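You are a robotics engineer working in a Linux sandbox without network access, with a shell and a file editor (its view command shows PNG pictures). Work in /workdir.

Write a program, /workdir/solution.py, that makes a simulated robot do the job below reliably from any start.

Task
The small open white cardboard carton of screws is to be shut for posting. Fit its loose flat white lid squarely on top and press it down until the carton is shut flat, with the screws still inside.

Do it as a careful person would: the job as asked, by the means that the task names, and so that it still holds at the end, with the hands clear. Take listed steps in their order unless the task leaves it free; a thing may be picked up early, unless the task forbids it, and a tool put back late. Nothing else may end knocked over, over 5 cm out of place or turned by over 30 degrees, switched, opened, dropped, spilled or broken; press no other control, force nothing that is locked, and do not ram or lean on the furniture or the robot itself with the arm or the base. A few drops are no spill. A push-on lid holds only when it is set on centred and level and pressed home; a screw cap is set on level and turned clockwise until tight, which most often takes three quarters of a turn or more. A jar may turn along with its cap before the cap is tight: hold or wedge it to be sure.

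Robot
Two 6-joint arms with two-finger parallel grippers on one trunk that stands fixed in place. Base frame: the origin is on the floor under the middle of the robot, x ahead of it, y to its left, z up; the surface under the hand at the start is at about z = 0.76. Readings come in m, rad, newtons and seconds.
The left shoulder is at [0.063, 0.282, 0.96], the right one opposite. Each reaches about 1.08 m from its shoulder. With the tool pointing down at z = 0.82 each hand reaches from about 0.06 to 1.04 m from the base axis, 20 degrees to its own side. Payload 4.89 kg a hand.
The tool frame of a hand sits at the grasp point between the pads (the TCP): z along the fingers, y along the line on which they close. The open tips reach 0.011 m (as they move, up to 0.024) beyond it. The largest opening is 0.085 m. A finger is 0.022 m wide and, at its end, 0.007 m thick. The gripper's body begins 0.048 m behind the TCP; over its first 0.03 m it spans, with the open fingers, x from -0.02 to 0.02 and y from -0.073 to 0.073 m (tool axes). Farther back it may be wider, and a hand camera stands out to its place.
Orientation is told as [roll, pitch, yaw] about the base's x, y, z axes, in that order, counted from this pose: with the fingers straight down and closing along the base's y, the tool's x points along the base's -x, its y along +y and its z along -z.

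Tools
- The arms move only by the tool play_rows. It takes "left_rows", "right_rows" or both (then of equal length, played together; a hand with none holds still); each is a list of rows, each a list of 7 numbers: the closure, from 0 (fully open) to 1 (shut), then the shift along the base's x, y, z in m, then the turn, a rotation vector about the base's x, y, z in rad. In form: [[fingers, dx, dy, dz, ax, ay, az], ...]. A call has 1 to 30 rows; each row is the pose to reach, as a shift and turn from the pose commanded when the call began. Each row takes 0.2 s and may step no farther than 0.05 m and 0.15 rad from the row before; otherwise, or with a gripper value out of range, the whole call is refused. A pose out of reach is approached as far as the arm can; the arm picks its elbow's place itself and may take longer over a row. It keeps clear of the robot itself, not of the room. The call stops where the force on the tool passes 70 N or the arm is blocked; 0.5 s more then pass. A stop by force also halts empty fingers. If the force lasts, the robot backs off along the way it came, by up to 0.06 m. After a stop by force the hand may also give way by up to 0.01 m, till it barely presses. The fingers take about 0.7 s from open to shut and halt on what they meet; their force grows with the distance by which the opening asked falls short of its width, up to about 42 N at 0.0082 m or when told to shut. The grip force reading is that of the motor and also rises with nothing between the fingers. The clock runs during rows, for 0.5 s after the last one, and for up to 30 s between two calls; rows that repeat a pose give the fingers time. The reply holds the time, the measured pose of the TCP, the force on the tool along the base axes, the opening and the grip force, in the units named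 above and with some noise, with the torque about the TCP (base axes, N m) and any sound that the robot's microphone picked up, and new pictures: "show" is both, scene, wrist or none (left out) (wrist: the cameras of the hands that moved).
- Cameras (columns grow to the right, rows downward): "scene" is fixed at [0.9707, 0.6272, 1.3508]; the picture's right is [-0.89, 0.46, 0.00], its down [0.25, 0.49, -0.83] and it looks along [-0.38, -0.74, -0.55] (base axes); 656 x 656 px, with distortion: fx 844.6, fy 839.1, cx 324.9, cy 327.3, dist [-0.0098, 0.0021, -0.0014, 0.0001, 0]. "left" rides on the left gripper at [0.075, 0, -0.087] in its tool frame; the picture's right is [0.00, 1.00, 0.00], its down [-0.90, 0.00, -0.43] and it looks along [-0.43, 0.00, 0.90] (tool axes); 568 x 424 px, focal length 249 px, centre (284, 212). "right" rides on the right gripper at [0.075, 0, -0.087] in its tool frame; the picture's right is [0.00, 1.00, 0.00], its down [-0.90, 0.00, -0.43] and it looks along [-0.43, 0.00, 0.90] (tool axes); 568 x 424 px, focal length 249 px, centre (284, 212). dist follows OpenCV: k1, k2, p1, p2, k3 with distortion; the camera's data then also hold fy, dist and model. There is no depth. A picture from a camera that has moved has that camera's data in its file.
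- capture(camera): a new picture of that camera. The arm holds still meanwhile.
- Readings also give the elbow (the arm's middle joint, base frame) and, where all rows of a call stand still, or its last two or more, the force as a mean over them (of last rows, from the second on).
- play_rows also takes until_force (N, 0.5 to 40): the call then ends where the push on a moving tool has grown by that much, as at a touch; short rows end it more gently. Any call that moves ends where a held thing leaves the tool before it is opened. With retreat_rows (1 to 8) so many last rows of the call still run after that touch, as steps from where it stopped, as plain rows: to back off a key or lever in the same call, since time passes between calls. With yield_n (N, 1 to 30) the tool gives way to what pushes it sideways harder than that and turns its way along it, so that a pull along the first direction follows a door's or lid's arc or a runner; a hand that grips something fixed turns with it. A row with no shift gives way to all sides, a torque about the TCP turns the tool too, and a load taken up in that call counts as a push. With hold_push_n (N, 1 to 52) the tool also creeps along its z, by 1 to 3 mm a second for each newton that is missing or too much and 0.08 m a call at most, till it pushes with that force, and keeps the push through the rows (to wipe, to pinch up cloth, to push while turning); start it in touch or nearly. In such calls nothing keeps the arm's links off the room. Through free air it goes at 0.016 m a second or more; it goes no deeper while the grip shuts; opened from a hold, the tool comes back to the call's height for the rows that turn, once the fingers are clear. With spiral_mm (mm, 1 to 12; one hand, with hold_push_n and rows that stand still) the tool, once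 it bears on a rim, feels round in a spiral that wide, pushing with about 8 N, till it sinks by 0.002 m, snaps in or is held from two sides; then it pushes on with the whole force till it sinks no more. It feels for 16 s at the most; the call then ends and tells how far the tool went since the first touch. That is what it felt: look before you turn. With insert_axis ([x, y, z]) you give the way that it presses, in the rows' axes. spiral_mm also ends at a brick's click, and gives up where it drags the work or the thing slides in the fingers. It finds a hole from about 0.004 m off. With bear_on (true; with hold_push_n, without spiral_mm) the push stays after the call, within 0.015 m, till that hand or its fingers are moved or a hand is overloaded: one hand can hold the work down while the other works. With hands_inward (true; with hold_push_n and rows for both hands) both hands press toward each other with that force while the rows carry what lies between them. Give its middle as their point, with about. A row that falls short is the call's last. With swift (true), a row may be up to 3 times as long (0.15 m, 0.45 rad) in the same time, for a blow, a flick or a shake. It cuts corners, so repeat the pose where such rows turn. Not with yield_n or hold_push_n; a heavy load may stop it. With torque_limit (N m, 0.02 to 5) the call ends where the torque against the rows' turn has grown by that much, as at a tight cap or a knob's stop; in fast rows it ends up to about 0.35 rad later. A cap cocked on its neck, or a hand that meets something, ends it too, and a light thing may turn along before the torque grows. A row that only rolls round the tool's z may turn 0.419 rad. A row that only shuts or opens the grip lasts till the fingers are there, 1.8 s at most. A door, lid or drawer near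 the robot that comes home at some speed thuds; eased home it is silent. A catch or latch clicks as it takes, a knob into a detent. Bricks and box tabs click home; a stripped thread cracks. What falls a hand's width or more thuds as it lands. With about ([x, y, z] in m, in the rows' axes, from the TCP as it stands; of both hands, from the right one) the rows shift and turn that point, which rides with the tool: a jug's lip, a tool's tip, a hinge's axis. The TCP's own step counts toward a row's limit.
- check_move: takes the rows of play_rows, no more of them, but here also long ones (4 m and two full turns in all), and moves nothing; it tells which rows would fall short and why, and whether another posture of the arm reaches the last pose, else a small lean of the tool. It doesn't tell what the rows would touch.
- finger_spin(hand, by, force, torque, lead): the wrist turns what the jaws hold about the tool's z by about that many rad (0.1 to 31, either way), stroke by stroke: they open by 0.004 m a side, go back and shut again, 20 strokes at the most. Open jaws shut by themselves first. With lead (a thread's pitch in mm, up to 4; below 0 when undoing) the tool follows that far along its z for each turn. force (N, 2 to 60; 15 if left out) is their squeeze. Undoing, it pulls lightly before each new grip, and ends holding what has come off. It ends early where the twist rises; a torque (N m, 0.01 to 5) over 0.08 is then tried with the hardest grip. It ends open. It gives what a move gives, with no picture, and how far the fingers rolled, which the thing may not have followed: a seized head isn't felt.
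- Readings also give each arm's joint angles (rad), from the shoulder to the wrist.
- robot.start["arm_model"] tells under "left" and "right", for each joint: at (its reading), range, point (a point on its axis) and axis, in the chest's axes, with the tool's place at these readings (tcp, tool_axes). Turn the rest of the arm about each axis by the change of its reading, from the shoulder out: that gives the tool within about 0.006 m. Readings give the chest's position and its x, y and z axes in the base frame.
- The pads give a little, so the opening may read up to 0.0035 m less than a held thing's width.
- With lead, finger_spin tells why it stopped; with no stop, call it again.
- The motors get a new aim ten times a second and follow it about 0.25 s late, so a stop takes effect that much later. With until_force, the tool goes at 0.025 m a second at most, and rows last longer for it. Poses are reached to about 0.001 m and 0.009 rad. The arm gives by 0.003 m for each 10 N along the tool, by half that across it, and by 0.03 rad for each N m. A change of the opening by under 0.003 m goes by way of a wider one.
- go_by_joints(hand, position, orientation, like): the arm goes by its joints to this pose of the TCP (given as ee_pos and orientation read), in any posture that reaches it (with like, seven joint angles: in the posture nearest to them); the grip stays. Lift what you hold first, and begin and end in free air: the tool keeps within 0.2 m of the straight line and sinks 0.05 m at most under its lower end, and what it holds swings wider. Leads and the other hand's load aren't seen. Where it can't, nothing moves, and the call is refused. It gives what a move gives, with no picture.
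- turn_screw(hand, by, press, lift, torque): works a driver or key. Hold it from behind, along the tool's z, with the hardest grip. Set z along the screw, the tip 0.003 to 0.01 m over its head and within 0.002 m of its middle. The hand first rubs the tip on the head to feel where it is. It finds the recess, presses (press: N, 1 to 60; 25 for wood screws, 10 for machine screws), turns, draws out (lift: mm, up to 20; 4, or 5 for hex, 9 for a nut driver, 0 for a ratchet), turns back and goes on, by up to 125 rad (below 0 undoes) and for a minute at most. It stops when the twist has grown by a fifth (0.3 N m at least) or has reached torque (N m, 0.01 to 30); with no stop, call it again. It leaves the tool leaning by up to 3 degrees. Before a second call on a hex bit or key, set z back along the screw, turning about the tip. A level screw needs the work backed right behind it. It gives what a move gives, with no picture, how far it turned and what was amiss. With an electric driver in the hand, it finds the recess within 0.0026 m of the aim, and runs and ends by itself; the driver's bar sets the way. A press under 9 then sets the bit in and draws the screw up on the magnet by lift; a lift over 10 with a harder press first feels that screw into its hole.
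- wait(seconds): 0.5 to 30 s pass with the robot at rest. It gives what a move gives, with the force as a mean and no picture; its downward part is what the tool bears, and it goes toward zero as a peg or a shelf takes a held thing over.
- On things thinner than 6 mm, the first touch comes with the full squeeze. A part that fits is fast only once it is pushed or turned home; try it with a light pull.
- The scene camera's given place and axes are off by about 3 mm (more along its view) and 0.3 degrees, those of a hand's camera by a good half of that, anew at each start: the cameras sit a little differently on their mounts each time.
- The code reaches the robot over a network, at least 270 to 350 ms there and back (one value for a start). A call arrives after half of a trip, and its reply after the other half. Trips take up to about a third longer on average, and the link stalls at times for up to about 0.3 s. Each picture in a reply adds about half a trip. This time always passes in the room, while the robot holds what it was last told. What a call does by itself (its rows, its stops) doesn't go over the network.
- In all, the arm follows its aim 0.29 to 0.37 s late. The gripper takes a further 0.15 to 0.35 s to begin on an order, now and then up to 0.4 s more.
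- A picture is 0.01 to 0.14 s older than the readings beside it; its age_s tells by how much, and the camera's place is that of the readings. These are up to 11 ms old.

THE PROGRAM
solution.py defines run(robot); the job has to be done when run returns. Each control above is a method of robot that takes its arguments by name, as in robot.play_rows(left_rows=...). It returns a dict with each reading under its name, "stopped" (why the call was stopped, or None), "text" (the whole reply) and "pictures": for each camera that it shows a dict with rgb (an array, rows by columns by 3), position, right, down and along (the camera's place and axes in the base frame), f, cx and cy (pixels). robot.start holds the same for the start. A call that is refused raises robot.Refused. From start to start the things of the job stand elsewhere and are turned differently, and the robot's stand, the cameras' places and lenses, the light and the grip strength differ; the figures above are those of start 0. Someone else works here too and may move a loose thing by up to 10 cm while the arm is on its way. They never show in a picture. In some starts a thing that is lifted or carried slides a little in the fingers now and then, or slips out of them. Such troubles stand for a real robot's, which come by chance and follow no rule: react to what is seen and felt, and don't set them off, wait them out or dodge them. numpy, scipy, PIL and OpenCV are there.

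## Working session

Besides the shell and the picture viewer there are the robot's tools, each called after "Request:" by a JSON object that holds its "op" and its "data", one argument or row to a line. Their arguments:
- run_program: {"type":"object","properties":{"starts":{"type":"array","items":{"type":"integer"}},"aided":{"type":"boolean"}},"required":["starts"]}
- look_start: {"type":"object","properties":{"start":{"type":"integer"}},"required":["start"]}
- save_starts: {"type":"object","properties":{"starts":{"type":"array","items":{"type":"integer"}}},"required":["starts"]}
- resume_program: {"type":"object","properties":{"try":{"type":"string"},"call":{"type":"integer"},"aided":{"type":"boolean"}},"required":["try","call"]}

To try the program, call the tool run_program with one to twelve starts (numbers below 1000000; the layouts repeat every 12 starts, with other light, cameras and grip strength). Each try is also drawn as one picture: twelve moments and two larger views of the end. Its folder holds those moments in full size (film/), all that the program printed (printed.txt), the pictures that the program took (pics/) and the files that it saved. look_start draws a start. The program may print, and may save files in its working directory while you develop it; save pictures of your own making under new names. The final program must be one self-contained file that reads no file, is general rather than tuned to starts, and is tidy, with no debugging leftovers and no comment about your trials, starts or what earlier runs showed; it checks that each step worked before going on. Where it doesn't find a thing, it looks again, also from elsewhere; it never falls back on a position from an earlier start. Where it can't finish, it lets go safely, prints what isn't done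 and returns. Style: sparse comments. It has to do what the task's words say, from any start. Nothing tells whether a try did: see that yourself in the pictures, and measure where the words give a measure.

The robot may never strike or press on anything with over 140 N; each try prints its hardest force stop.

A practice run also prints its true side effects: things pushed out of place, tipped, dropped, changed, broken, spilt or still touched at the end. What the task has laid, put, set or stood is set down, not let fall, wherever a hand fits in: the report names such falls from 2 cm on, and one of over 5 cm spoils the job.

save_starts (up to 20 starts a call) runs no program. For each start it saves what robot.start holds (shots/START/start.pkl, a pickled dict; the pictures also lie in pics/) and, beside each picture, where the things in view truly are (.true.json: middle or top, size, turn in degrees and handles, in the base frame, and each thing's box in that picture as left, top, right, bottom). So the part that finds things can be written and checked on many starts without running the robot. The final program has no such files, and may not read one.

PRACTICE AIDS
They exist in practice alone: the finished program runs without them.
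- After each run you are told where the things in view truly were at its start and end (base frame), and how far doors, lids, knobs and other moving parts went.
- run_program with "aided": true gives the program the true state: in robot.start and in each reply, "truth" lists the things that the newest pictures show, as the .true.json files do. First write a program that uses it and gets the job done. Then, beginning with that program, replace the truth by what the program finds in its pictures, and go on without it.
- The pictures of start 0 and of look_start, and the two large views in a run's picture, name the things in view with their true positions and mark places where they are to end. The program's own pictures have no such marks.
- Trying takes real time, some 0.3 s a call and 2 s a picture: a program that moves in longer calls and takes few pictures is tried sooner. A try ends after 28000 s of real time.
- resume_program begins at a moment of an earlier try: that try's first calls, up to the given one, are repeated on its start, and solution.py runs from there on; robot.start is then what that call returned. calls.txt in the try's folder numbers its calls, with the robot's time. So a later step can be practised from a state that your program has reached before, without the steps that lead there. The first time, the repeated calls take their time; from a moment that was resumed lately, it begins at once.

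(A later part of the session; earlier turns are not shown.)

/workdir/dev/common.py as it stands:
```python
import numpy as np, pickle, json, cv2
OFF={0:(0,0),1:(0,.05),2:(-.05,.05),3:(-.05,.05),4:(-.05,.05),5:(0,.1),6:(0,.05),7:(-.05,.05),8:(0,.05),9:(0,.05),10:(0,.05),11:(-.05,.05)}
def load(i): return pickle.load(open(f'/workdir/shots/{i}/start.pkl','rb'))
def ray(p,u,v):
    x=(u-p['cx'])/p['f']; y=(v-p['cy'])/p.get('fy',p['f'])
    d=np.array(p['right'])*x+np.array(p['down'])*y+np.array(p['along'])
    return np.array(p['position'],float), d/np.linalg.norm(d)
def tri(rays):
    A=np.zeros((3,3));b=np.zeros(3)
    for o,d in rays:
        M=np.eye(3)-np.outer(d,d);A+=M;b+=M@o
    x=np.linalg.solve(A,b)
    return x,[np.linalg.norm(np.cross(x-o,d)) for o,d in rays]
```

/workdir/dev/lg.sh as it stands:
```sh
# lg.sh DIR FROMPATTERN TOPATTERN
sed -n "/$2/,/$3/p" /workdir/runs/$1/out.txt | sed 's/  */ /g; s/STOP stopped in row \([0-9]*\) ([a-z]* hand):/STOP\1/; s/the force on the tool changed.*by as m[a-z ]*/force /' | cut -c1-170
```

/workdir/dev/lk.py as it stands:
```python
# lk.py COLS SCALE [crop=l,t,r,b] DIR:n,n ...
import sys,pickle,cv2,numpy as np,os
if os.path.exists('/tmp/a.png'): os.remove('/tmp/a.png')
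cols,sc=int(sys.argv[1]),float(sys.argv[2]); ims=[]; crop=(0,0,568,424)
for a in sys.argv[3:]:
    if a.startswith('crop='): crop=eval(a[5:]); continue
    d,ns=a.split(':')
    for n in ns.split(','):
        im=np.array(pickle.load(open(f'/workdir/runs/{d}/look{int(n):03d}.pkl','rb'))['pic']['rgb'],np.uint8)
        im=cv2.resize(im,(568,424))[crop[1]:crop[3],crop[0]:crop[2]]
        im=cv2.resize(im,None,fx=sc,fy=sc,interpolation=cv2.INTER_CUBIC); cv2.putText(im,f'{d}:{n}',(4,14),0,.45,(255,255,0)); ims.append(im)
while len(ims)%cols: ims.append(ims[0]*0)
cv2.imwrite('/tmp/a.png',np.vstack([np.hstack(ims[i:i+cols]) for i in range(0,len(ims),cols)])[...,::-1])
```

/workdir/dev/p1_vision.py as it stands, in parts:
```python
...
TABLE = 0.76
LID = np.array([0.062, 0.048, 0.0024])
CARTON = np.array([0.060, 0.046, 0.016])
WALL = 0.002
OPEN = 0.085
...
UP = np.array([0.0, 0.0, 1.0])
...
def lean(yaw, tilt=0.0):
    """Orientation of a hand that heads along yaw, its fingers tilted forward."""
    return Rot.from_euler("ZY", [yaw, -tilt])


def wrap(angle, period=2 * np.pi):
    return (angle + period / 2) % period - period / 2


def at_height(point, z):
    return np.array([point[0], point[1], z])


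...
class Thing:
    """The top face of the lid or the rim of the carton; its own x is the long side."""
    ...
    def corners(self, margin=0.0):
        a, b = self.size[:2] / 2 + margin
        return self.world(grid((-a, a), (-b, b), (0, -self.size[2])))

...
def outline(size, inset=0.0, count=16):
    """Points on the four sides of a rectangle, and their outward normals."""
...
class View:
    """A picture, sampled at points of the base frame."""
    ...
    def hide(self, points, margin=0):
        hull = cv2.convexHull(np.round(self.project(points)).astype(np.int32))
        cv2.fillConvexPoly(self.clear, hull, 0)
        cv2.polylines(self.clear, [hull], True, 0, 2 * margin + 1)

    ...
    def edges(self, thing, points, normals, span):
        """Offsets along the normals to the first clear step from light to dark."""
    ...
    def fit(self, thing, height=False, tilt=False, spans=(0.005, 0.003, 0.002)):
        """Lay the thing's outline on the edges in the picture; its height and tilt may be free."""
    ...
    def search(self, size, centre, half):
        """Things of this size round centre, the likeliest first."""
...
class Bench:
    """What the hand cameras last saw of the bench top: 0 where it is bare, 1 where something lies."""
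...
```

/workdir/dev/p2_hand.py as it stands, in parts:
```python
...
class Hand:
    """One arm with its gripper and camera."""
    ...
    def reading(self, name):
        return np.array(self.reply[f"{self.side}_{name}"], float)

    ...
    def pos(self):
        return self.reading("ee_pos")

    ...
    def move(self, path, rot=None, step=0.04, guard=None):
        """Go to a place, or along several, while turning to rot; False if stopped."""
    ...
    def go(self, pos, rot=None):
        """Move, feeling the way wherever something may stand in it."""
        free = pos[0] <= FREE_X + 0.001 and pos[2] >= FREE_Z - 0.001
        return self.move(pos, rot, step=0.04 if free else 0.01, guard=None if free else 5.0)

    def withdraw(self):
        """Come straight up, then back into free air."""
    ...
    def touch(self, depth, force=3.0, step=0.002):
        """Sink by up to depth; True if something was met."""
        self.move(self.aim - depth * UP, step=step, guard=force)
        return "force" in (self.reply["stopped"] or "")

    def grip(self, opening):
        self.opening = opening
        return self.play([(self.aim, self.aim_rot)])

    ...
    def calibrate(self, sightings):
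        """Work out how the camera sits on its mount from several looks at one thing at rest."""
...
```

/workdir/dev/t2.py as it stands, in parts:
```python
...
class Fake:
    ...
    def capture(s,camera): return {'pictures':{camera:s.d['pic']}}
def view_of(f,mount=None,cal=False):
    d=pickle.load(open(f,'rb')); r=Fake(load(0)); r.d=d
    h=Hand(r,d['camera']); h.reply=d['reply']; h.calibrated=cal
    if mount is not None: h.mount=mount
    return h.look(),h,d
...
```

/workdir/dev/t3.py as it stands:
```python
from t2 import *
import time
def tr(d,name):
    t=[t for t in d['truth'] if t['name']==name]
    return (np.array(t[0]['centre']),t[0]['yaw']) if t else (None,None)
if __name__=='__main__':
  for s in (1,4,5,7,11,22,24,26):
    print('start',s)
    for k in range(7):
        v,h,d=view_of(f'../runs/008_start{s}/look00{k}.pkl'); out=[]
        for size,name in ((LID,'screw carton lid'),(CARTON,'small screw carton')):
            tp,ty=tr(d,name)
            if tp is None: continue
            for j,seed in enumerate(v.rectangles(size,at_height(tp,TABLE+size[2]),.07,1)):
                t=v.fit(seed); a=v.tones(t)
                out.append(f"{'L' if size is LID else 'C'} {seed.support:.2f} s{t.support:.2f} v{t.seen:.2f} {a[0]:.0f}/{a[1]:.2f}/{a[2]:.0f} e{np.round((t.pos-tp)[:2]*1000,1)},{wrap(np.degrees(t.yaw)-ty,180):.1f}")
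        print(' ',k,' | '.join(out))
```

```bash
cd /workdir/dev; grep -B1 "= held" ../runs/009_start{0,2,5,7}/out.txt | sed 's/  */ /g; s/..\/runs\/009_//; s/\/out.txt//' | grep -v "^--" | paste - - | sed 's/start[0-9]*: = held//' | cut -c1-170; python3 lk.py 3 4 crop=210,150,360,310 009_start11:56 009_start2:25 009_start7:41 009_start0:52 009_start5:68 009_start11:33
```

```text
start0- 38 look right C[0.839, -0.009, 0.768]y-90.0 L[0.84, -0.131, 0.761]y-90.0	 None
start0- 52 look right C[0.839, -0.009, 0.768]y-90.0 L[0.839, -0.13, 0.784]y-90.0	 <L 0.8391,-0.1301 r24.0 y90.0 t0.1 s1.00 v0.66>
start0- 58 look right C[0.839, -0.009, 0.768]y-90.0 L[0.84, -0.009, 0.784]y-90.0	 <L 0.8400,-0.0092 r23.6 y90.0 t0.4 s1.00 v0.66>
start0- 63 look right C[0.839, -0.009, 0.768]y-90.0 L[0.84, 0.006, 0.784]y-90.0	 <L 0.8398,0.0059 r24.0 y90.0 t0.4 s1.00 v0.66>
start0- 68 look right C[0.839, -0.008, 0.768]y-90.0 L[0.84, -0.01, 0.781]y-90.0	 <L 0.8395,-0.0101 r20.9 y90.1 t0.4 s1.00 v0.66>
start0- 72 look right C[0.839, -0.009, 0.768]y-90.0 L[0.84, -0.01, 0.778]y-90.0	 <L 0.8397,-0.0096 r18.3 y90.1 t0.3 s1.00 v0.66>
start2- 25 look right C[0.7, 0.095, 0.768]y-10.0 L[0.79, -0.079, 0.783]y-90.0	 <L 0.7893,-0.0798 r18.6 y90.0 t0.8 s1.00 v0.69>
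start2- 29 look right C[0.7, 0.095, 0.768]y-10.0 L[0.698, 0.095, 0.784]y-10.0	 <L 0.6984,0.0951 r18.7 y170.1 t0.4 s1.00 v0.67>
start2- 32 look right C[0.7, 0.095, 0.768]y-10.0 L[0.714, 0.093, 0.783]y-10.0	 <L 0.7145,0.0925 r18.2 y170.1 t0.4 s1.00 v0.69>
start2- 37 look right C[0.699, 0.096, 0.768]y-9.0 L[0.7, 0.096, 0.78]y-10.0t1	 <L 0.6998,0.0958 r15.1 y169.8 t0.6 s1.00 v0.69>
start2- 42 look right C[0.699, 0.095, 0.768]y-9.0 L[0.699, 0.095, 0.78]y-10.0	 <L 0.6995,0.0952 r14.5 y169.6 t0.2 s1.00 v0.67>
start5- 68 look right C[0.742, 0.12, 0.768]y90.0 L[0.84, -0.03, 0.784]y-90.0	 <L 0.8404,-0.0287 r17.9 y90.3 t0.4 s1.00 v0.67>
start5- 74 look right C[0.742, 0.12, 0.768]y90.0 L[0.741, 0.12, 0.783]y-91.0	 <L 0.7409,0.1208 r17.7 y89.7 t0.3 s1.00 v0.70>
start5- 79 look right C[0.742, 0.12, 0.768]y90.0 L[0.741, 0.136, 0.783]y-90.0	 <L 0.7407,0.1366 r17.6 y90.2 t0.3 s1.00 v0.70>
start5- 84 look right C[0.742, 0.118, 0.768]y90.0 L[0.742, 0.118, 0.781]y-90.0	 <L 0.7423,0.1191 r14.9 y89.8 t0.3 s1.00 v0.69>
start5- 89 look right C[0.742, 0.118, 0.768]y90.0 L[0.742, 0.119, 0.779]y-90.0	 <L 0.7421,0.1194 r13.3 y89.7 t0.2 s1.00 v0.69>
start7- 41 look right C[0.812, 0.03, 0.768]y-90.0 L[0.79, -0.08, 0.783]y-90.0	 <L 0.7893,-0.0805 r19.8 y90.2 t0.2 s1.00 v0.67>
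start7- 47 look right C[0.812, 0.03, 0.768]y-90.0 L[0.812, 0.031, 0.783]y-90.0	 <L 0.8116,0.0310 r19.8 y90.5 t0.1 s1.00 v0.66>
start7- 52 look right C[0.812, 0.03, 0.768]y-90.0 L[0.812, 0.015, 0.783]y-90.0	 <L 0.8115,0.0149 r19.9 y90.3 t0.3 s1.00 v0.67>
start7- 57 look right C[0.812, 0.029, 0.768]y-90.0 L[0.811, 0.029, 0.778]y-90.0	 <L 0.8111,0.0292 r15.3 y89.7 t0.5 s1.00 v0.69>
start7- 60 look right C[0.812, 0.031, 0.768]y-89.0 L[0.812, 0.031, 0.778]y-91.0t4	 <L 0.8119,0.0307 r15.3 y89.0 t3.5 s1.00 v0.67>
```

View /tmp/a.png

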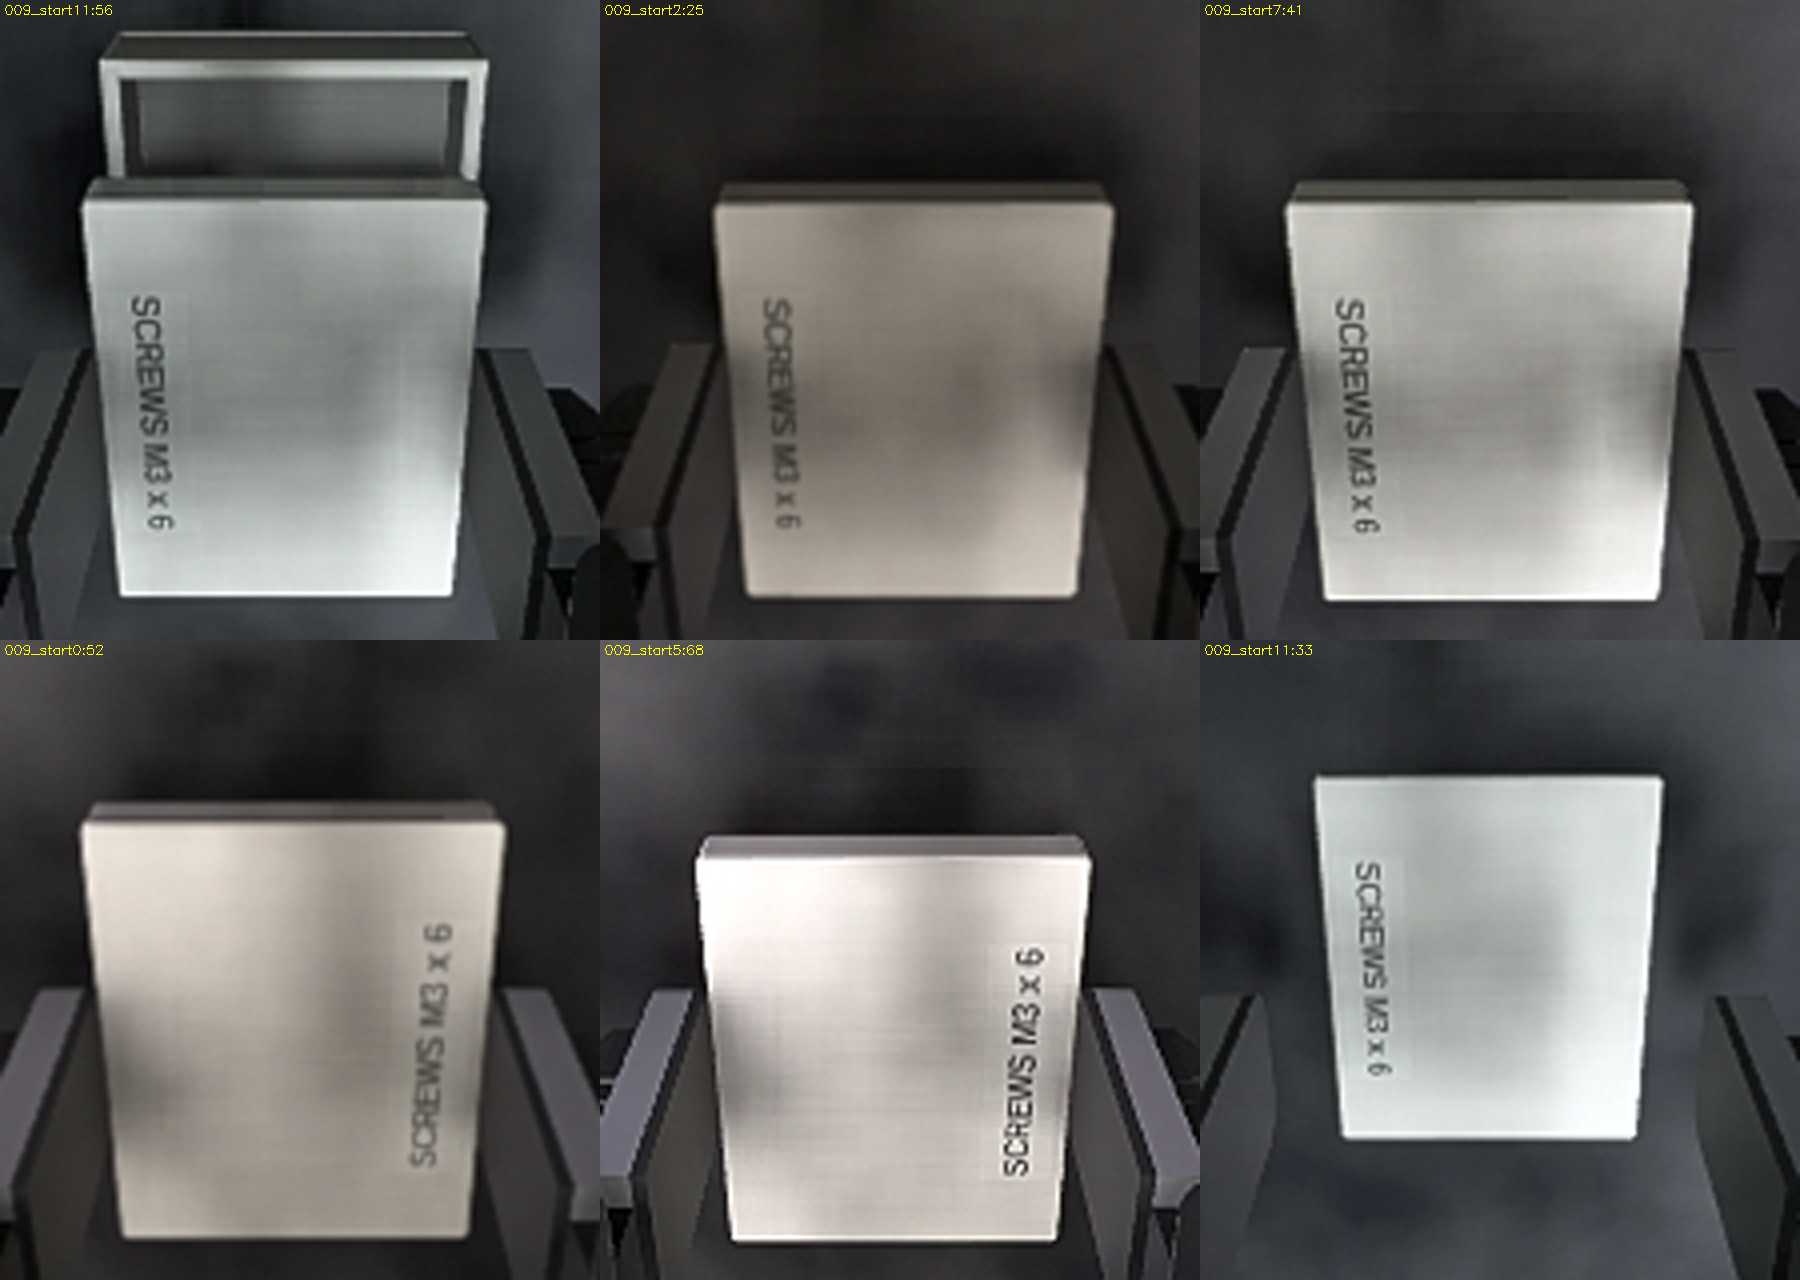

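```bash
cd /workdir/dev; cat > t10.py <<'E'
from t3 import *
for L in ([.062,.048,.0024],[.062,.048,.0008],[.0616,.0476,.0008]):
  LID[:]=L; print(L); E=[]
  for s in (1,4,5,7,11,22,24,26):
    obs=[]
    for k in (0,1,2,3,4,5):
        v,h,d=view_of(f'../runs/008_start{s}/look00{k}.pkl'); tp,ty=tr(d,'screw carton lid')
        t=v.fit(Thing(LID,at_height(tp,TABLE+LID[2]),lean(np.radians(ty))),spans=(.008,.004,.002)); obs.append((h.rot,v.eye,t))
    h.calibrate(obs); m=h.mount; out=[]
    for k in (0,1,2,3,4,6):
        v,h,d=view_of(f'../runs/008_start{s}/look00{k}.pkl',m,True)
        size,name=(CARTON,'small screw carton') if k==6 else (LID,'screw carton lid')
        tp,ty=tr(d,name); t=v.fit(Thing(size,at_height(tp,TABLE+size[2]),lean(np.radians(ty)))); t2=v.fit(t,height=True)
        out.append(t2.rise*1000)
    E.append(np.r_[m*1000,out])
  E=np.array(E); print(E.mean(0).round(1),E.std(0).round(1))
  if L[2]<.001 and L[0]==.062: print(E.round(1))
LID[:]=[.062,.048,.0008]
f='../runs/009_start11/look056.pkl'; d=pickle.load(open(f,'rb')); v,h,d=view_of(f,d['mount'],True)
l=v.fit(Thing(LID,np.array([.811,.015,.7833]),lean(np.pi/2))); print(l.pos)
v.hide(l.corners(),4); c=Thing(CARTON,np.array([.8115,.03,.776]),lean(np.pi/2))
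for ins,sg in ((0,1),(WALL,-1)):
  p,n=outline(CARTON,ins)
  for span in (.005,.002):
    o,fo,vis=v.edges(c,p,sg*n,span); print(ins,span,(o[fo]*1000).round(1))
E
python3 t10.py
```

```text
[0.062, 0.048, 0.0024]
[ 0.3  0.3 -0.8  1.   0.2 -0.1 -0.9 -0.5 -0.9 -1.5 -1.6  1.2] [0.8 1.2 0.8 1.6 1.5 1.9 2.  1.  0.8 0.9 0.7 1.2]
[0.062, 0.048, 0.0008]
[ 0.7  0.3  0.1  0.3  0.   1.  -0.1  0.2 -0.  -0.6 -0.7  0.4] [0.9 1.1 0.9 1.6 1.5 2.  2.  1.  0.8 0.9 0.7 1.2]
[[ 2.1  1.2  0.5 -1.3  1.5  5.6  0.1  0.1 -0.  -0.7 -0.5  0.7]
 [ 1.   0.2  1.4  2.7  0.5  0.9  1.3  0.   0.3 -0.7 -1.3 -0.3]
 [ 1.9  0.6 -1.5  1.9 -2.1 -1.2 -2.   0.2 -0.8 -1.2 -1.8  0.4]
 [ 0.2  0.7  0.7  0.8 -2.2 -0.6 -1.5 -0.3 -0.3 -1.1 -1.1  0.3]
 [ 0.3  1.3 -0.8 -1.8  2.4  0.3 -1.8  0.8 -0.  -0.5 -0.5  1.7]
 [-0.2 -0.6  0.7 -1.5  0.   2.4  4.2  2.5  1.8  1.5  0.7  2.3]
 [-0.6  1.1 -0.   1.   0.4  0.6 -1.7 -0.2 -0.1 -1.2 -1.  -0.9]
 [ 0.8 -2.3 -0.5  0.4 -0.2  0.   0.6 -1.4 -1.2 -1.3 -0.4 -1.4]]
[0.0616, 0.0476, 0.0008]
[0.7 0.3 0.  0.3 0.  1.  2.1 1.8 1.5 0.9 0.4 0.4] [0.9 1.1 0.9 1.6 1.5 2.  1.9 1.  0.8 0.8 0.7 1.2]
[0.8110306  0.01437193 0.7833    ]
0 0.005 [-0.1 -0.1 -0.1 -0.2 -0.2 -0.2 -0.2 -0.2 -0.2 -0.2 -0.2 -0.2 -0.2 -0.3
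 -0.2 -0.2 -0.7 -0.7 -0.8 -0.7  0.5  0.3  0.5  0.3]
0 0.002 [-0.1 -0.1 -0.1 -0.1 -0.2 -0.2 -0.2 -0.2 -0.2 -0.2 -0.2 -0.2 -0.2 -0.2
 -0.2 -0.2 -0.7 -0.7 -0.8 -0.7  0.5  0.3  0.4  0.3]
0.002 0.005 [-4.7 -4.6 -4.6 -4.6 -4.6 -4.6 -4.6 -4.6 -4.6 -4.5 -4.5 -4.5 -4.5 -4.5
 -4.5 -4.5  0.9  0.8  0.9 -0.4 -0.2 -0.4]
0.002 0.002 [ 0.2  0.2  0.2  0.2  0.2  0.2  0.2  0.2  0.2  0.2  0.2  0.2  0.3  0.3
  0.3  0.4  0.8  0.8  0.9 -0.4 -0.2 -0.4]
```

```bash
cd /workdir/dev; cat > e_pick.py <<'E'


def run(robot):
    out=[]
    h=Hand(robot,'right'); rng=np.random.default_rng(1)
    def lid(): 
        t=[t for t in h.reply['truth'] if t['name']=='screw carton lid'][0]; return np.array(t['centre']),np.radians(t['yaw']),t.get('tilt')
    scene=View(robot.start['pictures']['scene']); home=scene.search(LID,Bench.CENTRE,.38)[0].pos
    h.opening=.056; h.go(at_height(home,.88),lean(-np.pi/2)); robot.capture(camera='right'); h.move(at_height(home,.79),step=.02)
    V={'A':(.056,.047,0,1),'B':(.056,.0475,0,1),'C':(.056,.047,.003,1),'D':(.053,.047,0.001,1),'E':(.056,.047,0,6),'F':(.056,.0465,.003,6),'G':(.056,.046,.006,6)}
    for rep in range(6):
      for name,(o,w,press,n) in V.items():
        p,yaw,_=lid(); yaw=wrap(yaw+np.pi/2,np.pi)-np.pi/2; e=rng.uniform(-1,1,2)
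        h.opening=o; h.move(at_height(p,.786)+[e[0]*.001,0,0],lean(yaw+e[1]*.012))
        h.touch(.012); z0=h.pos[2]
        rows=[[1-(o+(w-o)*(k+1)/n)/OPEN,0,0,-press,0,0,0] for k in range(n)]
        if press: rows=[[1-o/OPEN,0,0,-press,0,0,0]]+rows
        h.reply=robot.play_rows(right_rows=rows); h.opening=w; h.aim=h.aim-press*UP
        g=f"z{z0:.4f}>{h.pos[2]:.4f} w{h.reading('width')} g{h.reading('grasp_force')} F{h.reading('force')[2]}"
        ok=h.move([at_height(h.aim,.792),at_height(home,.792)+[.01,0,0],at_height(home,.792)],lean(-np.pi/2),step=.005)
        q,_,tl=lid(); out.append(f"{name} {'OK' if q[2]>.766 else 'FAIL'} {g} -> w{h.reading('width')} g{h.reading('grasp_force')} {np.round((q-h.pos)*1000,1)} t{tl} e{e.round(1)} {h.reply['stopped'] or ''}")
        open('out.txt','w').write('\n'.join(out)+'\n')
        h.move(at_height(h.aim,.782),step=.005); h.grip(.056)
    h.withdraw()
E
cat p1_vision.py p2_hand.py e_pick.py > ../solution.py
```

```text
(no output)
```

Request:
{"op": "run_program", "data": {
  "starts": [0,11,2],
  "aided": true
}}

```text
start 0: the program ran to its end; ended at 514 s after 256 calls; force stops 0; side effects: none; picture: runs/010_start0/film.png
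truly, at the start (base frame, m): small screw carton middle [0.877, 0.076, 0.768], turned -89.0 degrees; memory module middle [0.604, -0.241, 0.786], turned -96.0 degrees; laptop middle [0.633, -0.234, 0.78], turned -96.0 degrees; memory module middle [0.594, -0.24, 0.782], turned -96.0 degrees; laptop lid middle [0.634, -0.234, 0.764], turned to -0.0 degrees (shut 0.0, open 130.0); drive caddy middle [0.717, -0.144, 0.785], turned -96.0 degrees; laptop fan wheel middle [0.599, -0.105, 0.785], turned to 0.0 degrees (shut 0.0, open 360.0); mouse main button middle [0.792, -0.349, 0.779], slid to -0.0 (shut 0.0, open 0.001); battery lock slider middle [0.559, -0.081, 0.791], slid to 0.0 (shut 0.0, open 0.003); mouse wheel middle [0.804, -0.353, 0.776], turned to 0.0 degrees (shut 0.0, open 360.0); mouse menu button middle [0.817, -0.354, 0.779], slid to -0.0 (shut 0.0, open 0.001); computer mouse middle [0.799, -0.378, 0.774], turned -102.0 degrees; dust brush middle [0.774, 0.158, 0.765], turned 90.0 degrees; blue power board middle [0.83, 0.22, 0.779], turned -90.0 degrees; board holder middle [0.83, 0.22, 0.77], turned -90.0 degrees; screw carton lid middle [0.84, -0.13, 0.761], turned -90.0 degrees
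truly, at the end (base frame, m): small screw carton middle [0.877, 0.076, 0.768], turned -89.0 degrees; screw carton lid middle [0.835, -0.14, 0.761], turned -90.0 degrees; caddy screw middle [0.755, -0.089, 0.79], turned to 0.0 degrees (shut 0.0, open 720.0); rosin box lid middle [0.923, -0.15, 0.775], turned -115.0 degrees; rosin box middle [0.923, -0.15, 0.766], turned -115.0 degrees; drive caddy middle [0.717, -0.144, 0.785], turned -96.0 degrees; ashtray collar middle [0.97, -0.211, 0.847], turned -102.0 degrees; card reader middle [0.776, -0.04, 0.764], turned 77.0 degrees; data cable plug middle [0.916, -0.225, 0.763], turned 87.0 degrees; cup ashtray middle [0.97, -0.211, 0.805], turned -102.0 degrees; small screw middle [0.914, -0.033, 0.762], turned -90.0 degrees; caddy screw middle [0.692, -0.082, 0.79], turned to 0.0 degrees (shut 0.0, open 720.0); small screw middle [0.914, -0.021, 0.762], turned -90.0 degrees; small screw middle [0.914, -0.009, 0.762], turned -90.0 degrees; small screw middle [0.966, -0.033, 0.762], turned -90.0 degrees; small screw middle [0.966, -0.021, 0.762], turned -90.0 degrees
truly, parts that move: laptop lid turns from 0 (shut) to 130 (open) degrees: -0 at the start, -0 to -0 on the way, -0 at the end; laptop fan wheel turns from 0 (shut) to 360 (open) degrees: 0 at the start, 0 to 0 on the way, 0 at the end; mouse main button slides from 0 (shut) to 1 (open) mm: -0 at the start, -0 to -0 on the way, -0 at the end; battery lock slider slides from 0 (shut) to 3 (open) mm: 0 at the start, 0 to 0 on the way, 0 at the end; mouse wheel turns from 0 (shut) to 360 (open) degrees: 0 at the start, 0 to 0 on the way, 0 at the end; mouse menu button slides from 0 (shut) to 1 (open) mm: -0 at the start, -0 to -0 on the way, -0 at the end; caddy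 screw turns from 0 (shut) to 720 (open) degrees: 0 at the start, 0 to 0 on the way, 0 at the end; caddy screw turns from 0 (shut) to 720 (open) degrees: 0 at the start, 0 to 0 on the way, 0 at the end

start 11: the program ran to its end; ended at 512 s after 256 calls; force stops 0; side effects: none; picture: runs/010_start11/film.png
truly, at the start (base frame, m): small screw carton middle [0.989, 0.028, 0.768], turned 117.0 degrees; memory module middle [0.554, -0.191, 0.786], turned -96.0 degrees; memory module middle [0.544, -0.19, 0.782], turned -96.0 degrees; laptop middle [0.583, -0.184, 0.78], turned -96.0 degrees; laptop lid middle [0.584, -0.184, 0.764], turned to -0.0 degrees (shut 0.0, open 130.0); mouse main button middle [0.742, -0.299, 0.779], slid to -0.0 (shut 0.0, open 0.001); dust brush middle [0.724, 0.209, 0.765], turned 90.0 degrees; laptop fan wheel middle [0.549, -0.054, 0.785], turned to 0.0 degrees (shut 0.0, open 360.0); drive caddy middle [0.667, -0.094, 0.785], turned -96.0 degrees; computer mouse middle [0.749, -0.328, 0.774], turned -102.0 degrees; mouse menu button middle [0.767, -0.304, 0.779], slid to -0.0 (shut 0.0, open 0.001); battery lock slider middle [0.509, -0.031, 0.791], slid to 0.0 (shut 0.0, open 0.003); blue power board middle [0.78, 0.27, 0.779], turned -90.0 degrees; board holder middle [0.78, 0.27, 0.77], turned -90.0 degrees; blue memory bundle middle [0.756, -0.438, 0.785], turned -114.0 degrees; first network plug middle [0.667, -0.52, 0.765], turned -90.0 degrees
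truly, at the end (base frame, m): small screw carton middle [0.989, 0.028, 0.768], turned 117.0 degrees; screw carton lid middle [0.785, -0.079, 0.761], turned -91.0 degrees; caddy screw middle [0.705, -0.039, 0.79], turned to 0.0 degrees (shut 0.0, open 720.0); rosin box lid middle [0.873, -0.1, 0.775], turned -115.0 degrees; rosin box middle [0.873, -0.1, 0.766], turned -115.0 degrees; drive caddy middle [0.667, -0.094, 0.785], turned -96.0 degrees; card reader middle [0.726, 0.01, 0.764], turned 77.0 degrees; ashtray collar middle [0.92, -0.161, 0.847], turned -102.0 degrees; small screw middle [0.864, 0.017, 0.762], turned -90.0 degrees; caddy screw middle [0.642, -0.032, 0.79], turned to 0.0 degrees (shut 0.0, open 720.0); data cable plug middle [0.867, -0.175, 0.763], turned 87.0 degrees; cup ashtray middle [0.92, -0.161, 0.805], turned -102.0 degrees; small screw middle [0.864, 0.029, 0.762], turned -90.0 degrees; small screw middle [0.864, 0.041, 0.762], turned -90.0 degrees; small screw middle [0.916, 0.017, 0.762], turned -90.0 degrees; small screw middle [0.916, 0.029, 0.762], turned -90.0 degrees
truly, parts that move: laptop lid turns from 0 (shut) to 130 (open) degrees: -0 at the start, -0 to -0 on the way, -0 at the end; mouse main button slides from 0 (shut) to 1 (open) mm: -0 at the start, -0 to -0 on the way, -0 at the end; laptop fan wheel turns from 0 (shut) to 360 (open) degrees: 0 at the start, 0 to 0 on the way, 0 at the end; mouse menu button slides from 0 (shut) to 1 (open) mm: -0 at the start, -0 to -0 on the way, -0 at the end; battery lock slider slides from 0 (shut) to 3 (open) mm: 0 at the start, 0 to 0 on the way, 0 at the end; monitor panel turns from 0 (shut) to 15 (open) degrees: -0 at the start, -0 to -0 on the way, -0 at the end; caddy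 screw turns from 0 (shut) to 720 (open) degrees: 0 at the start, 0 to 0 on the way, 0 at the end; caddy screw turns from 0 (shut) to 720 (open) degrees: 0 at the start, 0 to 0 on the way, 0 at the end

start 2: the program ran to its end; ended at 496 s after 256 calls; force stops 0; side effects: none; picture: runs/010_start2/film.png
truly, at the start (base frame, m): small screw carton middle [0.7, 0.095, 0.768], turned -10.0 degrees; memory module middle [0.554, -0.191, 0.786], turned -96.0 degrees; memory module middle [0.544, -0.19, 0.782], turned -96.0 degrees; laptop middle [0.583, -0.184, 0.78], turned -96.0 degrees; dust brush middle [0.724, 0.208, 0.765], turned 90.0 degrees; laptop lid middle [0.584, -0.184, 0.764], turned to -0.0 degrees (shut 0.0, open 130.0); drive caddy middle [0.667, -0.094, 0.785], turned -96.0 degrees; blue power board middle [0.78, 0.27, 0.779], turned -90.0 degrees; laptop fan wheel middle [0.549, -0.055, 0.785], turned to 0.0 degrees (shut 0.0, open 360.0); board holder middle [0.78, 0.27, 0.77], turned -90.0 degrees; battery lock slider middle [0.509, -0.031, 0.791], slid to 0.0 (shut 0.0, open 0.003); mouse main button middle [0.742, -0.299, 0.779], slid to -0.0 (shut 0.0, open 0.001); iron cord middle [0.82, 0.395, 0.771]; mouse wheel middle [0.754, -0.303, 0.776], turned to 0.0 degrees (shut 0.0, open 360.0); mouse menu button middle [0.767, -0.304, 0.779], slid to -0.0 (shut 0.0, open 0.001); cross screwdriver middle [0.883, 0.26, 0.768], turned 82.0 degrees
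truly, at the end (base frame, m): small screw carton middle [0.7, 0.095, 0.768], turned -10.0 degrees; screw carton lid middle [0.79, -0.081, 0.761], turned -90.0 degrees; caddy screw middle [0.705, -0.039, 0.79], turned to 0.0 degrees (shut 0.0, open 720.0); rosin box lid middle [0.873, -0.1, 0.775], turned -115.0 degrees; rosin box middle [0.873, -0.1, 0.766], turned -115.0 degrees; ashtray collar middle [0.92, -0.161, 0.847], turned -102.0 degrees; drive caddy middle [0.667, -0.094, 0.785], turned -96.0 degrees; card reader middle [0.726, 0.01, 0.764], turned 77.0 degrees; small screw middle [0.864, 0.017, 0.762], turned -90.0 degrees; data cable plug middle [0.866, -0.175, 0.763], turned 87.0 degrees; cup ashtray middle [0.92, -0.161, 0.805], turned -102.0 degrees; small screw middle [0.864, 0.029, 0.762], turned -90.0 degrees; caddy screw middle [0.642, -0.032, 0.79], turned to 0.0 degrees (shut 0.0, open 720.0); small screw middle [0.864, 0.041, 0.762], turned -90.0 degrees; small screw middle [0.916, 0.017, 0.762], turned -90.0 degrees; small screw middle [0.916, 0.029, 0.762], turned -90.0 degrees
truly, parts that move: laptop lid turns from 0 (shut) to 130 (open) degrees: -0 at the start, -0 to -0 on the way, -0 at the end; laptop fan wheel turns from 0 (shut) to 360 (open) degrees: 0 at the start, 0 to 0 on the way, 0 at the end; battery lock slider slides from 0 (shut) to 3 (open) mm: 0 at the start, 0 to 0 on the way, 0 at the end; mouse main button slides from 0 (shut) to 1 (open) mm: -0 at the start, -0 to -0 on the way, -0 at the end; mouse wheel turns from 0 (shut) to 360 (open) degrees: 0 at the start, 0 to 0 on the way, 0 at the end; mouse menu button slides from 0 (shut) to 1 (open) mm: -0 at the start, -0 to -0 on the way, -0 at the end; monitor panel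 turns from 0 (shut) to 15 (open) degrees: -0 at the start, -0 to -0 on the way, -0 at the end; caddy screw turns from 0 (shut) to 720 (open) degrees: 0 at the start, 0 to 0 on the way, 0 at the end
```

```bash
cd /workdir/runs; for s in 0 11 2; do cut -d' ' -f1,2 010_start$s/out.txt | sort | uniq -c | tr '\n' ' ' | sed 's/  */ /g'; echo; grep -n FAIL 010_start$s/out.txt | cut -c1-170 | head -12; done; head -14 010_start11/out.txt
```

```text
 6 A FAIL 4 B FAIL 2 B OK 2 C FAIL 4 C OK 3 D FAIL 3 D OK 4 E FAIL 2 E OK 2 F FAIL 4 F OK 2 G FAIL 4 G OK 
1:A FAIL z0.7799>0.7816 w0.0478 g1.0 F3.5 -> w0.047 g0.0 [  3.9   9.  -30.8] t0 e[0.  0.9] 
3:C FAIL z0.7796>0.7817 w0.0464 g8.1 F10.6 -> w0.0468 g0.1 [ -0.3   0.9 -30.4] t0 e[-0.4 -0.2] 
5:E FAIL z0.7799>0.7813 w0.0478 g0.1 F3.7 -> w0.0478 g0.0 [  5.6  -0.8 -32.3] t0 e[ 0.1 -0.9] 
8:A FAIL z0.7796>0.7813 w0.0471 g0.4 F4.0 -> w0.0471 g0.0 [ -0.3   0.2 -30.8] t0 e[-0.4 -0.1] 
9:B FAIL z0.7797>0.7812 w0.0479 g0.4 F3.9 -> w0.0479 g0.0 [ -0.6  -0.6 -31.9] t0 e[-0.7 -0.2] 
11:D FAIL z0.7804>0.7813 w0.0478 g0.4 F3.9 -> w0.0478 g0.0 [  1.3  -0.2 -31.3] t0 e[ 0.5 -0.4] 
13:F FAIL z0.7796>0.7812 w0.0501 g0.1 F5.6 -> w0.0468 g1.7 [ -0.5   1.3 -20.8] t1 e[0.9 0.4] stopped in row 2 (right hand): the held thing left the tool; the commanded po
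15:A FAIL z0.7797>0.7820 w0.0472 g1.4 F5.2 -> w0.0472 g0.0 [ -0.8  -0.3 -31.3] t0 e[-0.7  0.9] 
16:B FAIL z0.7796>0.7812 w0.0478 g0.4 F3.6 -> w0.0478 g0.1 [  0.6   0.3 -31.4] t0 e[ 0.  -0.8] 
20:F FAIL z0.7797>0.7834 w0.0469 g0.0 F2.5 -> w0.0469 g0.1 [ -3.6   1.2 -36.6] t0 e[-0.1 -0.9] 
21:G FAIL z0.7800>0.7813 w0.0476 g8.3 F14.0 -> w0.0451 g0.0 [  1.9  -0.9 -31.2] t0 e[0.3 0.7] stopped in row 6 (right hand): the held thing left the tool; the commanded p
22:A FAIL z0.7799>0.7814 w0.0476 g1.1 F3.2 -> w0.0471 g0.1 [  8.2  -0.1 -32. ] t0 e[ 0.2 -0.5] 
 4 A FAIL 2 A OK 2 B FAIL 4 B OK 3 C FAIL 3 C OK 5 D FAIL 1 D OK 5 E FAIL 1 E OK 1 F FAIL 5 F OK 6 G OK 
1:A FAIL z0.7797>0.7815 w0.0476 g0.9 F3.3 -> w0.047 g0.1 [  5.3  -0.9 -31.3] t0 e[0.  0.9] 
4:D FAIL z0.7801>0.7815 w0.0476 g0.1 F5.1 -> w0.0476 g0.0 [  1.3   0.  -30.9] t0 e[ 0.7 -0.2] 
10:C FAIL z0.7796>0.7838 w0.0478 g0.0 F0.1 -> w0.0478 g0.0 [  5.4  -0.8 -23. ] t0 e[-0.6 -0.5] stopped in row 1 (right hand): the held thing left the tool; the commanded 
11:D FAIL z0.7802>0.7815 w0.0478 g0.1 F2.1 -> w0.0478 g0.0 [  7.2   0.2 -31. ] t0 e[ 0.5 -0.4] 
12:E FAIL z0.7796>0.7814 w0.0479 g0.1 F4.1 -> w0.0479 g0.1 [  5.1   0.4 -31.6] t0 e[-0.  1.] 
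17:C FAIL z0.7797>0.7839 w0.0472 g0.0 F0.1 -> w0.0472 g0.1 [  3.9  -1.3 -38.1] t0 e[0.2 0.6] 
18:D FAIL z0.7813>0.7815 w0.0473 g0.5 F2.6 -> w0.0473 g0.0 [  3.9  -0.4 -38. ] t0 e[0.2 0.8] 
19:E FAIL z0.7818>0.7820 w0.0471 g0.2 F1.1 -> w0.0471 g0.0 [  2.9  -0.9 -38.2] t0 e[-0.9  0.1] 
22:A FAIL z0.7813>0.7818 w0.0471 g0.4 F1.2 -> w0.0471 g0.1 [ -0.1  -0.8 -38.1] t0 e[ 0.2 -0.5] 
24:C FAIL z0.7811>0.7813 w0.0481 g1.1 F4.8 -> w0.0474 g0.0 [ -0.1  -0.3 -38.3] t0 e[0.  0.5] 
26:E FAIL z0.7815>0.7822 w0.0464 g0.1 F1.5 -> w0.0476 g0.1 [ -0.1  -0.6 -38.4] t0 e[0.4 0.6] 
27:F FAIL z0.7814>0.7814 w0.0473 g2.2 F7.0 -> w0.0465 g0.1 [  8.3  -0.4 -38.7] t0 e[-0.6  0.6] 
 1 A FAIL 5 A OK 3 B FAIL 3 B OK 3 C FAIL 3 C OK 2 D FAIL 4 D OK 2 E FAIL 4 E OK 2 F FAIL 4 F OK 6 G OK 
2:B FAIL z0.7795>0.7814 w0.0481 g0.7 F3.6 -> w0.0474 g0.1 [ -2.5  -2.3 -30.2] t0 e[-0.7  0.9] 
4:D FAIL z0.7803>0.7848 w0.0376 g0.7 F5.0 -> w0.0469 g0.0 [  1.1  -2.3 -33.7] t0 e[ 0.7 -0.2] 
5:E FAIL z0.7799>0.7815 w0.0476 g0.7 F3.4 -> w0.0476 g0.0 [  1.4   0.7 -30.3] t0 e[ 0.1 -0.9] 
9:B FAIL z0.7796>0.7813 w0.0476 g0.2 F2.9 -> w0.0476 g0.0 [ -2.6  -3.3 -31. ] t0 e[-0.7 -0.2] 
13:F FAIL z0.7798>0.7814 w0.0477 g4.7 F1.4 -> w0.0465 g0.0 [  1.2  -0.4 -34.9] t0 e[0.9 0.4] 
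17:C FAIL z0.7797>0.7813 w0.0485 g1.3 F7.3 -> w0.0472 g0.0 [ -0.2   2.2 -31.3] t0 e[0.2 0.6] 
23:B FAIL z0.7797>0.7814 w0.0475 g0.1 F3.0 -> w0.0475 g0.0 [  0.    2.7 -30.3] t0 e[0.7 0. ] 
31:C FAIL z0.7795>0.7846 w0.0388 g3.9 F13.0 -> w0.047 g0.1 [ -3.   -0.4 -21.7] t0 e[-0.5 -1. ] stopped in row 1 (right hand): the held thing left the tool; the commanded 
32:D FAIL z0.7804>0.7815 w0.0475 g0.2 F3.6 -> w0.0475 g0.1 [ -5.    0.2 -32.2] t0 e[0.3 0.4] 
34:F FAIL z0.7797>0.7813 w0.0474 g0.1 F1.9 -> w0.0475 g0.0 [  2.6  -0.7 -35.3] t0 e[-0.6  0.3] 
36:A FAIL z0.7797>0.7852 w0.039 g0.8 F2.7 -> w0.0473 g0.1 [  5.5   0.3 -23. ] t0 e[-0.7 -0. ] stopped in row 1 (right hand): the held thing left the tool; the commanded p
38:C FAIL z0.7798>0.7825 w0.0475 g0.2 F3.4 -> w0.0469 g0.1 [ -3.3  -0.3 -35. ] t0 e[ 0.2 -1. ] 
A FAIL z0.7797>0.7815 w0.0476 g0.9 F3.3 -> w0.047 g0.1 [  5.3  -0.9 -31.3] t0 e[0.  0.9] 
B OK z0.7797>0.7812 w0.0478 g1.7 F3.7 -> w0.0478 g0.9 [  0.4  -0.2 -20.6] t0 e[-0.7  0.9] 
C OK z0.7796>0.7787 w0.0601 g5.7 F8.7 -> w0.0474 g1.5 [  0.5  -0.2 -20.2] t0 e[-0.4 -0.2] 
D FAIL z0.7801>0.7815 w0.0476 g0.1 F5.1 -> w0.0476 g0.0 [  1.3   0.  -30.9] t0 e[ 0.7 -0.2] 
E OK z0.7798>0.7815 w0.0477 g2.3 F4.1 -> w0.0477 g1.8 [  0.    0.1 -19.8] t0 e[ 0.1 -0.9] 
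F OK z0.7798>0.7814 w0.0475 g3.0 F8.5 -> w0.0475 g3.1 [ -0.1   0.1 -20.4] t0 e[0.5 0.1] 
G OK z0.7796>0.7814 w0.0476 g7.2 F15.7 -> w0.0476 g6.3 [ -0.6  -1.1 -20.5] t0 e[-0.3  0.6] 
A OK z0.7797>0.7813 w0.0476 g2.3 F3.3 -> w0.0476 g2.2 [ -0.3   0.9 -19.9] t0 e[-0.4 -0.1] 
B OK z0.7799>0.7812 w0.0476 g0.4 F3.5 -> w0.0476 g0.1 [ -0.4   0.9 -20. ] t0 e[-0.7 -0.2] 
C FAIL z0.7796>0.7838 w0.0478 g0.0 F0.1 -> w0.0478 g0.0 [  5.4  -0.8 -23. ] t0 e[-0.6 -0.5] stopped in row 1 (right hand): the held thing left the tool; the commanded pose is now the measured one
D FAIL z0.7802>0.7815 w0.0478 g0.1 F2.1 -> w0.0478 g0.0 [  7.2   0.2 -31. ] t0 e[ 0.5 -0.4] 
E FAIL z0.7796>0.7814 w0.0479 g0.1 F4.1 -> w0.0479 g0.1 [  5.1   0.4 -31.6] t0 e[-0.  1.] 
F OK z0.7800>0.7815 w0.0477 g4.0 F10.4 -> w0.0477 g4.6 [  0.2  -0.2 -20.5] t0 e[0.9 0.4] 
G OK z0.7798>0.7814 w0.0478 g8.5 F15.2 -> w0.0478 g7.2 [ -0.5  -0.9 -19.6] t0 e[ 0.1 -0.4] 
```

```bash
cd /workdir/runs; for s in 0 11 2; do grep -n -E "^(F|G)" 010_start$s/out.txt | sed 's/  */ /g; s/stopped in row \([0-9]\).*/STOP\1/' | sort -t: -k2,2.1 -s; done; sed -n 1,200p ../dev/outline.py | head -20
```

```text
6:F OK z0.7798>0.7814 w0.0474 g5.6 F7.8 -> w0.0474 g6.0 [ -0.3 0.1 -19.8] t0 e[0.5 0.1] 
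13:F FAIL z0.7796>0.7812 w0.0501 g0.1 F5.6 -> w0.0468 g1.7 [ -0.5 1.3 -20.8] t1 e[0.9 0.4] STOP2
20:F FAIL z0.7797>0.7834 w0.0469 g0.0 F2.5 -> w0.0469 g0.1 [ -3.6 1.2 -36.6] t0 e[-0.1 -0.9] 
27:F OK z0.7812>0.7814 w0.0479 g5.0 F6.4 -> w0.0479 g4.6 [ -0.5 -0.1 -19.5] t0 e[-0.6 0.6] 
34:F OK z0.7806>0.7814 w0.0476 g4.8 F7.1 -> w0.0476 g5.5 [ 0.2 0.8 -20.5] t0 e[-0.6 0.3] 
41:F OK z0.7796>0.7811 w0.0475 g5.6 F8.8 -> w0.0475 g5.7 [ -0.1 0.4 -20.1] t0 e[ 0.3 -0.5] 
7:G OK z0.7797>0.7814 w0.0479 g6.0 F15.8 -> w0.0479 g5.6 [ -0.2 0.2 -19.8] t0 e[-0.3 0.6] 
14:G OK z0.7796>0.7810 w0.0473 g5.3 F13.7 -> w0.0473 g7.2 [ -0.4 -0.1 -20.8] t0 e[ 0.1 -0.4] 
21:G FAIL z0.7800>0.7813 w0.0476 g8.3 F14.0 -> w0.0451 g0.0 [ 1.9 -0.9 -31.2] t0 e[0.3 0.7] STOP6
28:G OK z0.7817>0.7814 w0.0476 g6.1 F11.3 -> w0.0476 g5.6 [ 0.2 -1.1 -19.7] t0 e[-0.6 -0.8] 
35:G FAIL z0.7811>0.7813 w0.0475 g5.9 F11.0 -> w0.0456 g0.1 [ -1.3 0.6 -24.9] t0 e[0.6 0.9] STOP5
42:G OK z0.7796>0.7815 w0.0476 g7.5 F12.7 -> w0.0476 g7.6 [ -0.5 -0.4 -20.1] t0 e[ 0.5 -0.6] 
6:F OK z0.7798>0.7814 w0.0475 g3.0 F8.5 -> w0.0475 g3.1 [ -0.1 0.1 -20.4] t0 e[0.5 0.1] 
13:F OK z0.7800>0.7815 w0.0477 g4.0 F10.4 -> w0.0477 g4.6 [ 0.2 -0.2 -20.5] t0 e[0.9 0.4] 
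20:F OK z0.7809>0.7813 w0.0474 g6.3 F7.0 -> w0.0474 g6.0 [ 0.4 -0.3 -19.9] t1 e[-0.1 -0.9] 
27:F FAIL z0.7814>0.7814 w0.0473 g2.2 F7.0 -> w0.0465 g0.1 [ 8.3 -0.4 -38.7] t0 e[-0.6 0.6] 
34:F OK z0.7814>0.7814 w0.0475 g5.8 F7.8 -> w0.0475 g5.8 [ -0.4 -0.6 -20. ] t0 e[-0.6 0.3] 
41:F OK z0.7815>0.7814 w0.0481 g3.2 F6.8 -> w0.0481 g2.5 [ -0.2 -0.6 -20.2] t0 e[ 0.3 -0.5] 
7:G OK z0.7796>0.7814 w0.0476 g7.2 F15.7 -> w0.0476 g6.3 [ -0.6 -1.1 -20.5] t0 e[-0.3 0.6] 
14:G OK z0.7798>0.7814 w0.0478 g8.5 F15.2 -> w0.0478 g7.2 [ -0.5 -0.9 -19.6] t0 e[ 0.1 -0.4] 
21:G OK z0.7807>0.7814 w0.0474 g7.4 F12.6 -> w0.0474 g6.9 [ -0.2 -0.5 -20.6] t0 e[0.3 0.7] 
28:G OK z0.7818>0.7812 w0.0471 g6.5 F12.8 -> w0.0478 g6.0 [ 0.1 -1.3 -20.6] t0 e[-0.6 -0.8] 
35:G OK z0.7816>0.7811 w0.0478 g4.3 F10.3 -> w0.0478 g3.8 [ 0.4 -0.8 -20.4] t0 e[0.6 0.9] 
42:G OK z0.7808>0.7813 w0.0475 g8.1 F12.8 -> w0.0475 g7.0 [ 0.2 -0.4 -19.8] t1 e[ 0.5 -0.6] 
6:F OK z0.7800>0.7813 w0.0476 g2.7 F7.9 -> w0.0476 g2.8 [ -0.4 0.2 -19.7] t0 e[0.5 0.1] 
13:F FAIL z0.7798>0.7814 w0.0477 g4.7 F1.4 -> w0.0465 g0.0 [ 1.2 -0.4 -34.9] t0 e[0.9 0.4] 
20:F OK z0.7796>0.7812 w0.0479 g2.5 F10.3 -> w0.048 g1.4 [ -0.2 -0.5 -20.7] t0 e[-0.1 -0.9] 
27:F OK z0.7796>0.7812 w0.0476 g3.7 F10.0 -> w0.0476 g3.4 [ -0.3 -1.7 -20.7] t0 e[-0.6 0.6] 
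34:F FAIL z0.7797>0.7813 w0.0474 g0.1 F1.9 -> w0.0475 g0.0 [ 2.6 -0.7 -35.3] t0 e[-0.6 0.3] 
41:F OK z0.7797>0.7813 w0.0478 g3.1 F8.5 -> w0.0478 g2.6 [ 0.1 -0.6 -20.1] t0 e[ 0.3 -0.5] 
7:G OK z0.7797>0.7814 w0.0475 g5.1 F10.9 -> w0.0475 g4.7 [ -0.2 -0.3 -19.9] t0 e[-0.3 0.6] 
14:G OK z0.7796>0.7814 w0.0477 g6.7 F14.9 -> w0.0477 g5.6 [ -0.2 0.5 -20.7] t0 e[ 0.1 -0.4] 
21:G OK z0.7797>0.7811 w0.0479 g5.7 F13.5 -> w0.0475 g3.2 [ -0.3 -0.1 -20.4] t0 e[0.3 0.7] 
28:G OK z0.7797>0.7814 w0.0475 g5.9 F15.3 -> w0.0475 g5.9 [ -0.2 0.4 -20.2] t0 e[-0.6 -0.8] 
35:G OK z0.7797>0.7810 w0.0486 g6.6 F15.5 -> w0.0474 g3.7 [ 0.3 0.6 -19.8] t0 e[0.6 0.9] 
42:G OK z0.7798>0.7811 w0.0482 g6.2 F15.7 -> w0.0474 g3.6 [ -0.1 -1.7 -20.2] t0 e[ 0.5 -0.6] 
from common import *
def side(i,hand,ax):
    s=load(i); p=s['pictures']['scene']; T=np.array(s[hand+'_ee_pos'])
    a,b=np.meshgrid(np.arange(-.12,.12,.0005),np.arange(.32,-.04,-.0005))
    P=T+np.stack([a*(ax==0),a*(ax==1),b],-1)-p['position']
    z=P@p['along']; u=P@p['right']/z*p['f']+p['cx']; v=P@p['down']/z*p['fy']+p['cy']
    im=cv2.remap(p['rgb'],u.astype('f4'),v.astype('f4'),cv2.INTER_CUBIC); im=(255*(im/255.)**.5).astype('u1')
    for k in range(-12,13,2):
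        cv2.line(im,(240+k*20,0),(240+k*20,720),(255,255,0) if k else (255,0,0),1)
        cv2.putText(im,str(k),(242+k*20,715),0,.35,(255,0,0))
    for k in range(-2,33,2):
        cv2.line(im,(0,640-k*20),(480,640-k*20),(255,255,0) if k else (255,0,0),1); cv2.putText(im,str(k),(2,638-k*20),0,.35,(255,0,0))
    d=T+[0,0,.1]-p['position']; print(i,hand,(d/np.linalg.norm(d)).round(2))
    return im
cv2.imwrite('/tmp/a.png',np.hstack([side(9,'left',0),side(16,'right',0),side(11,'right',0),side(2,'right',1)])[...,::-1])
```

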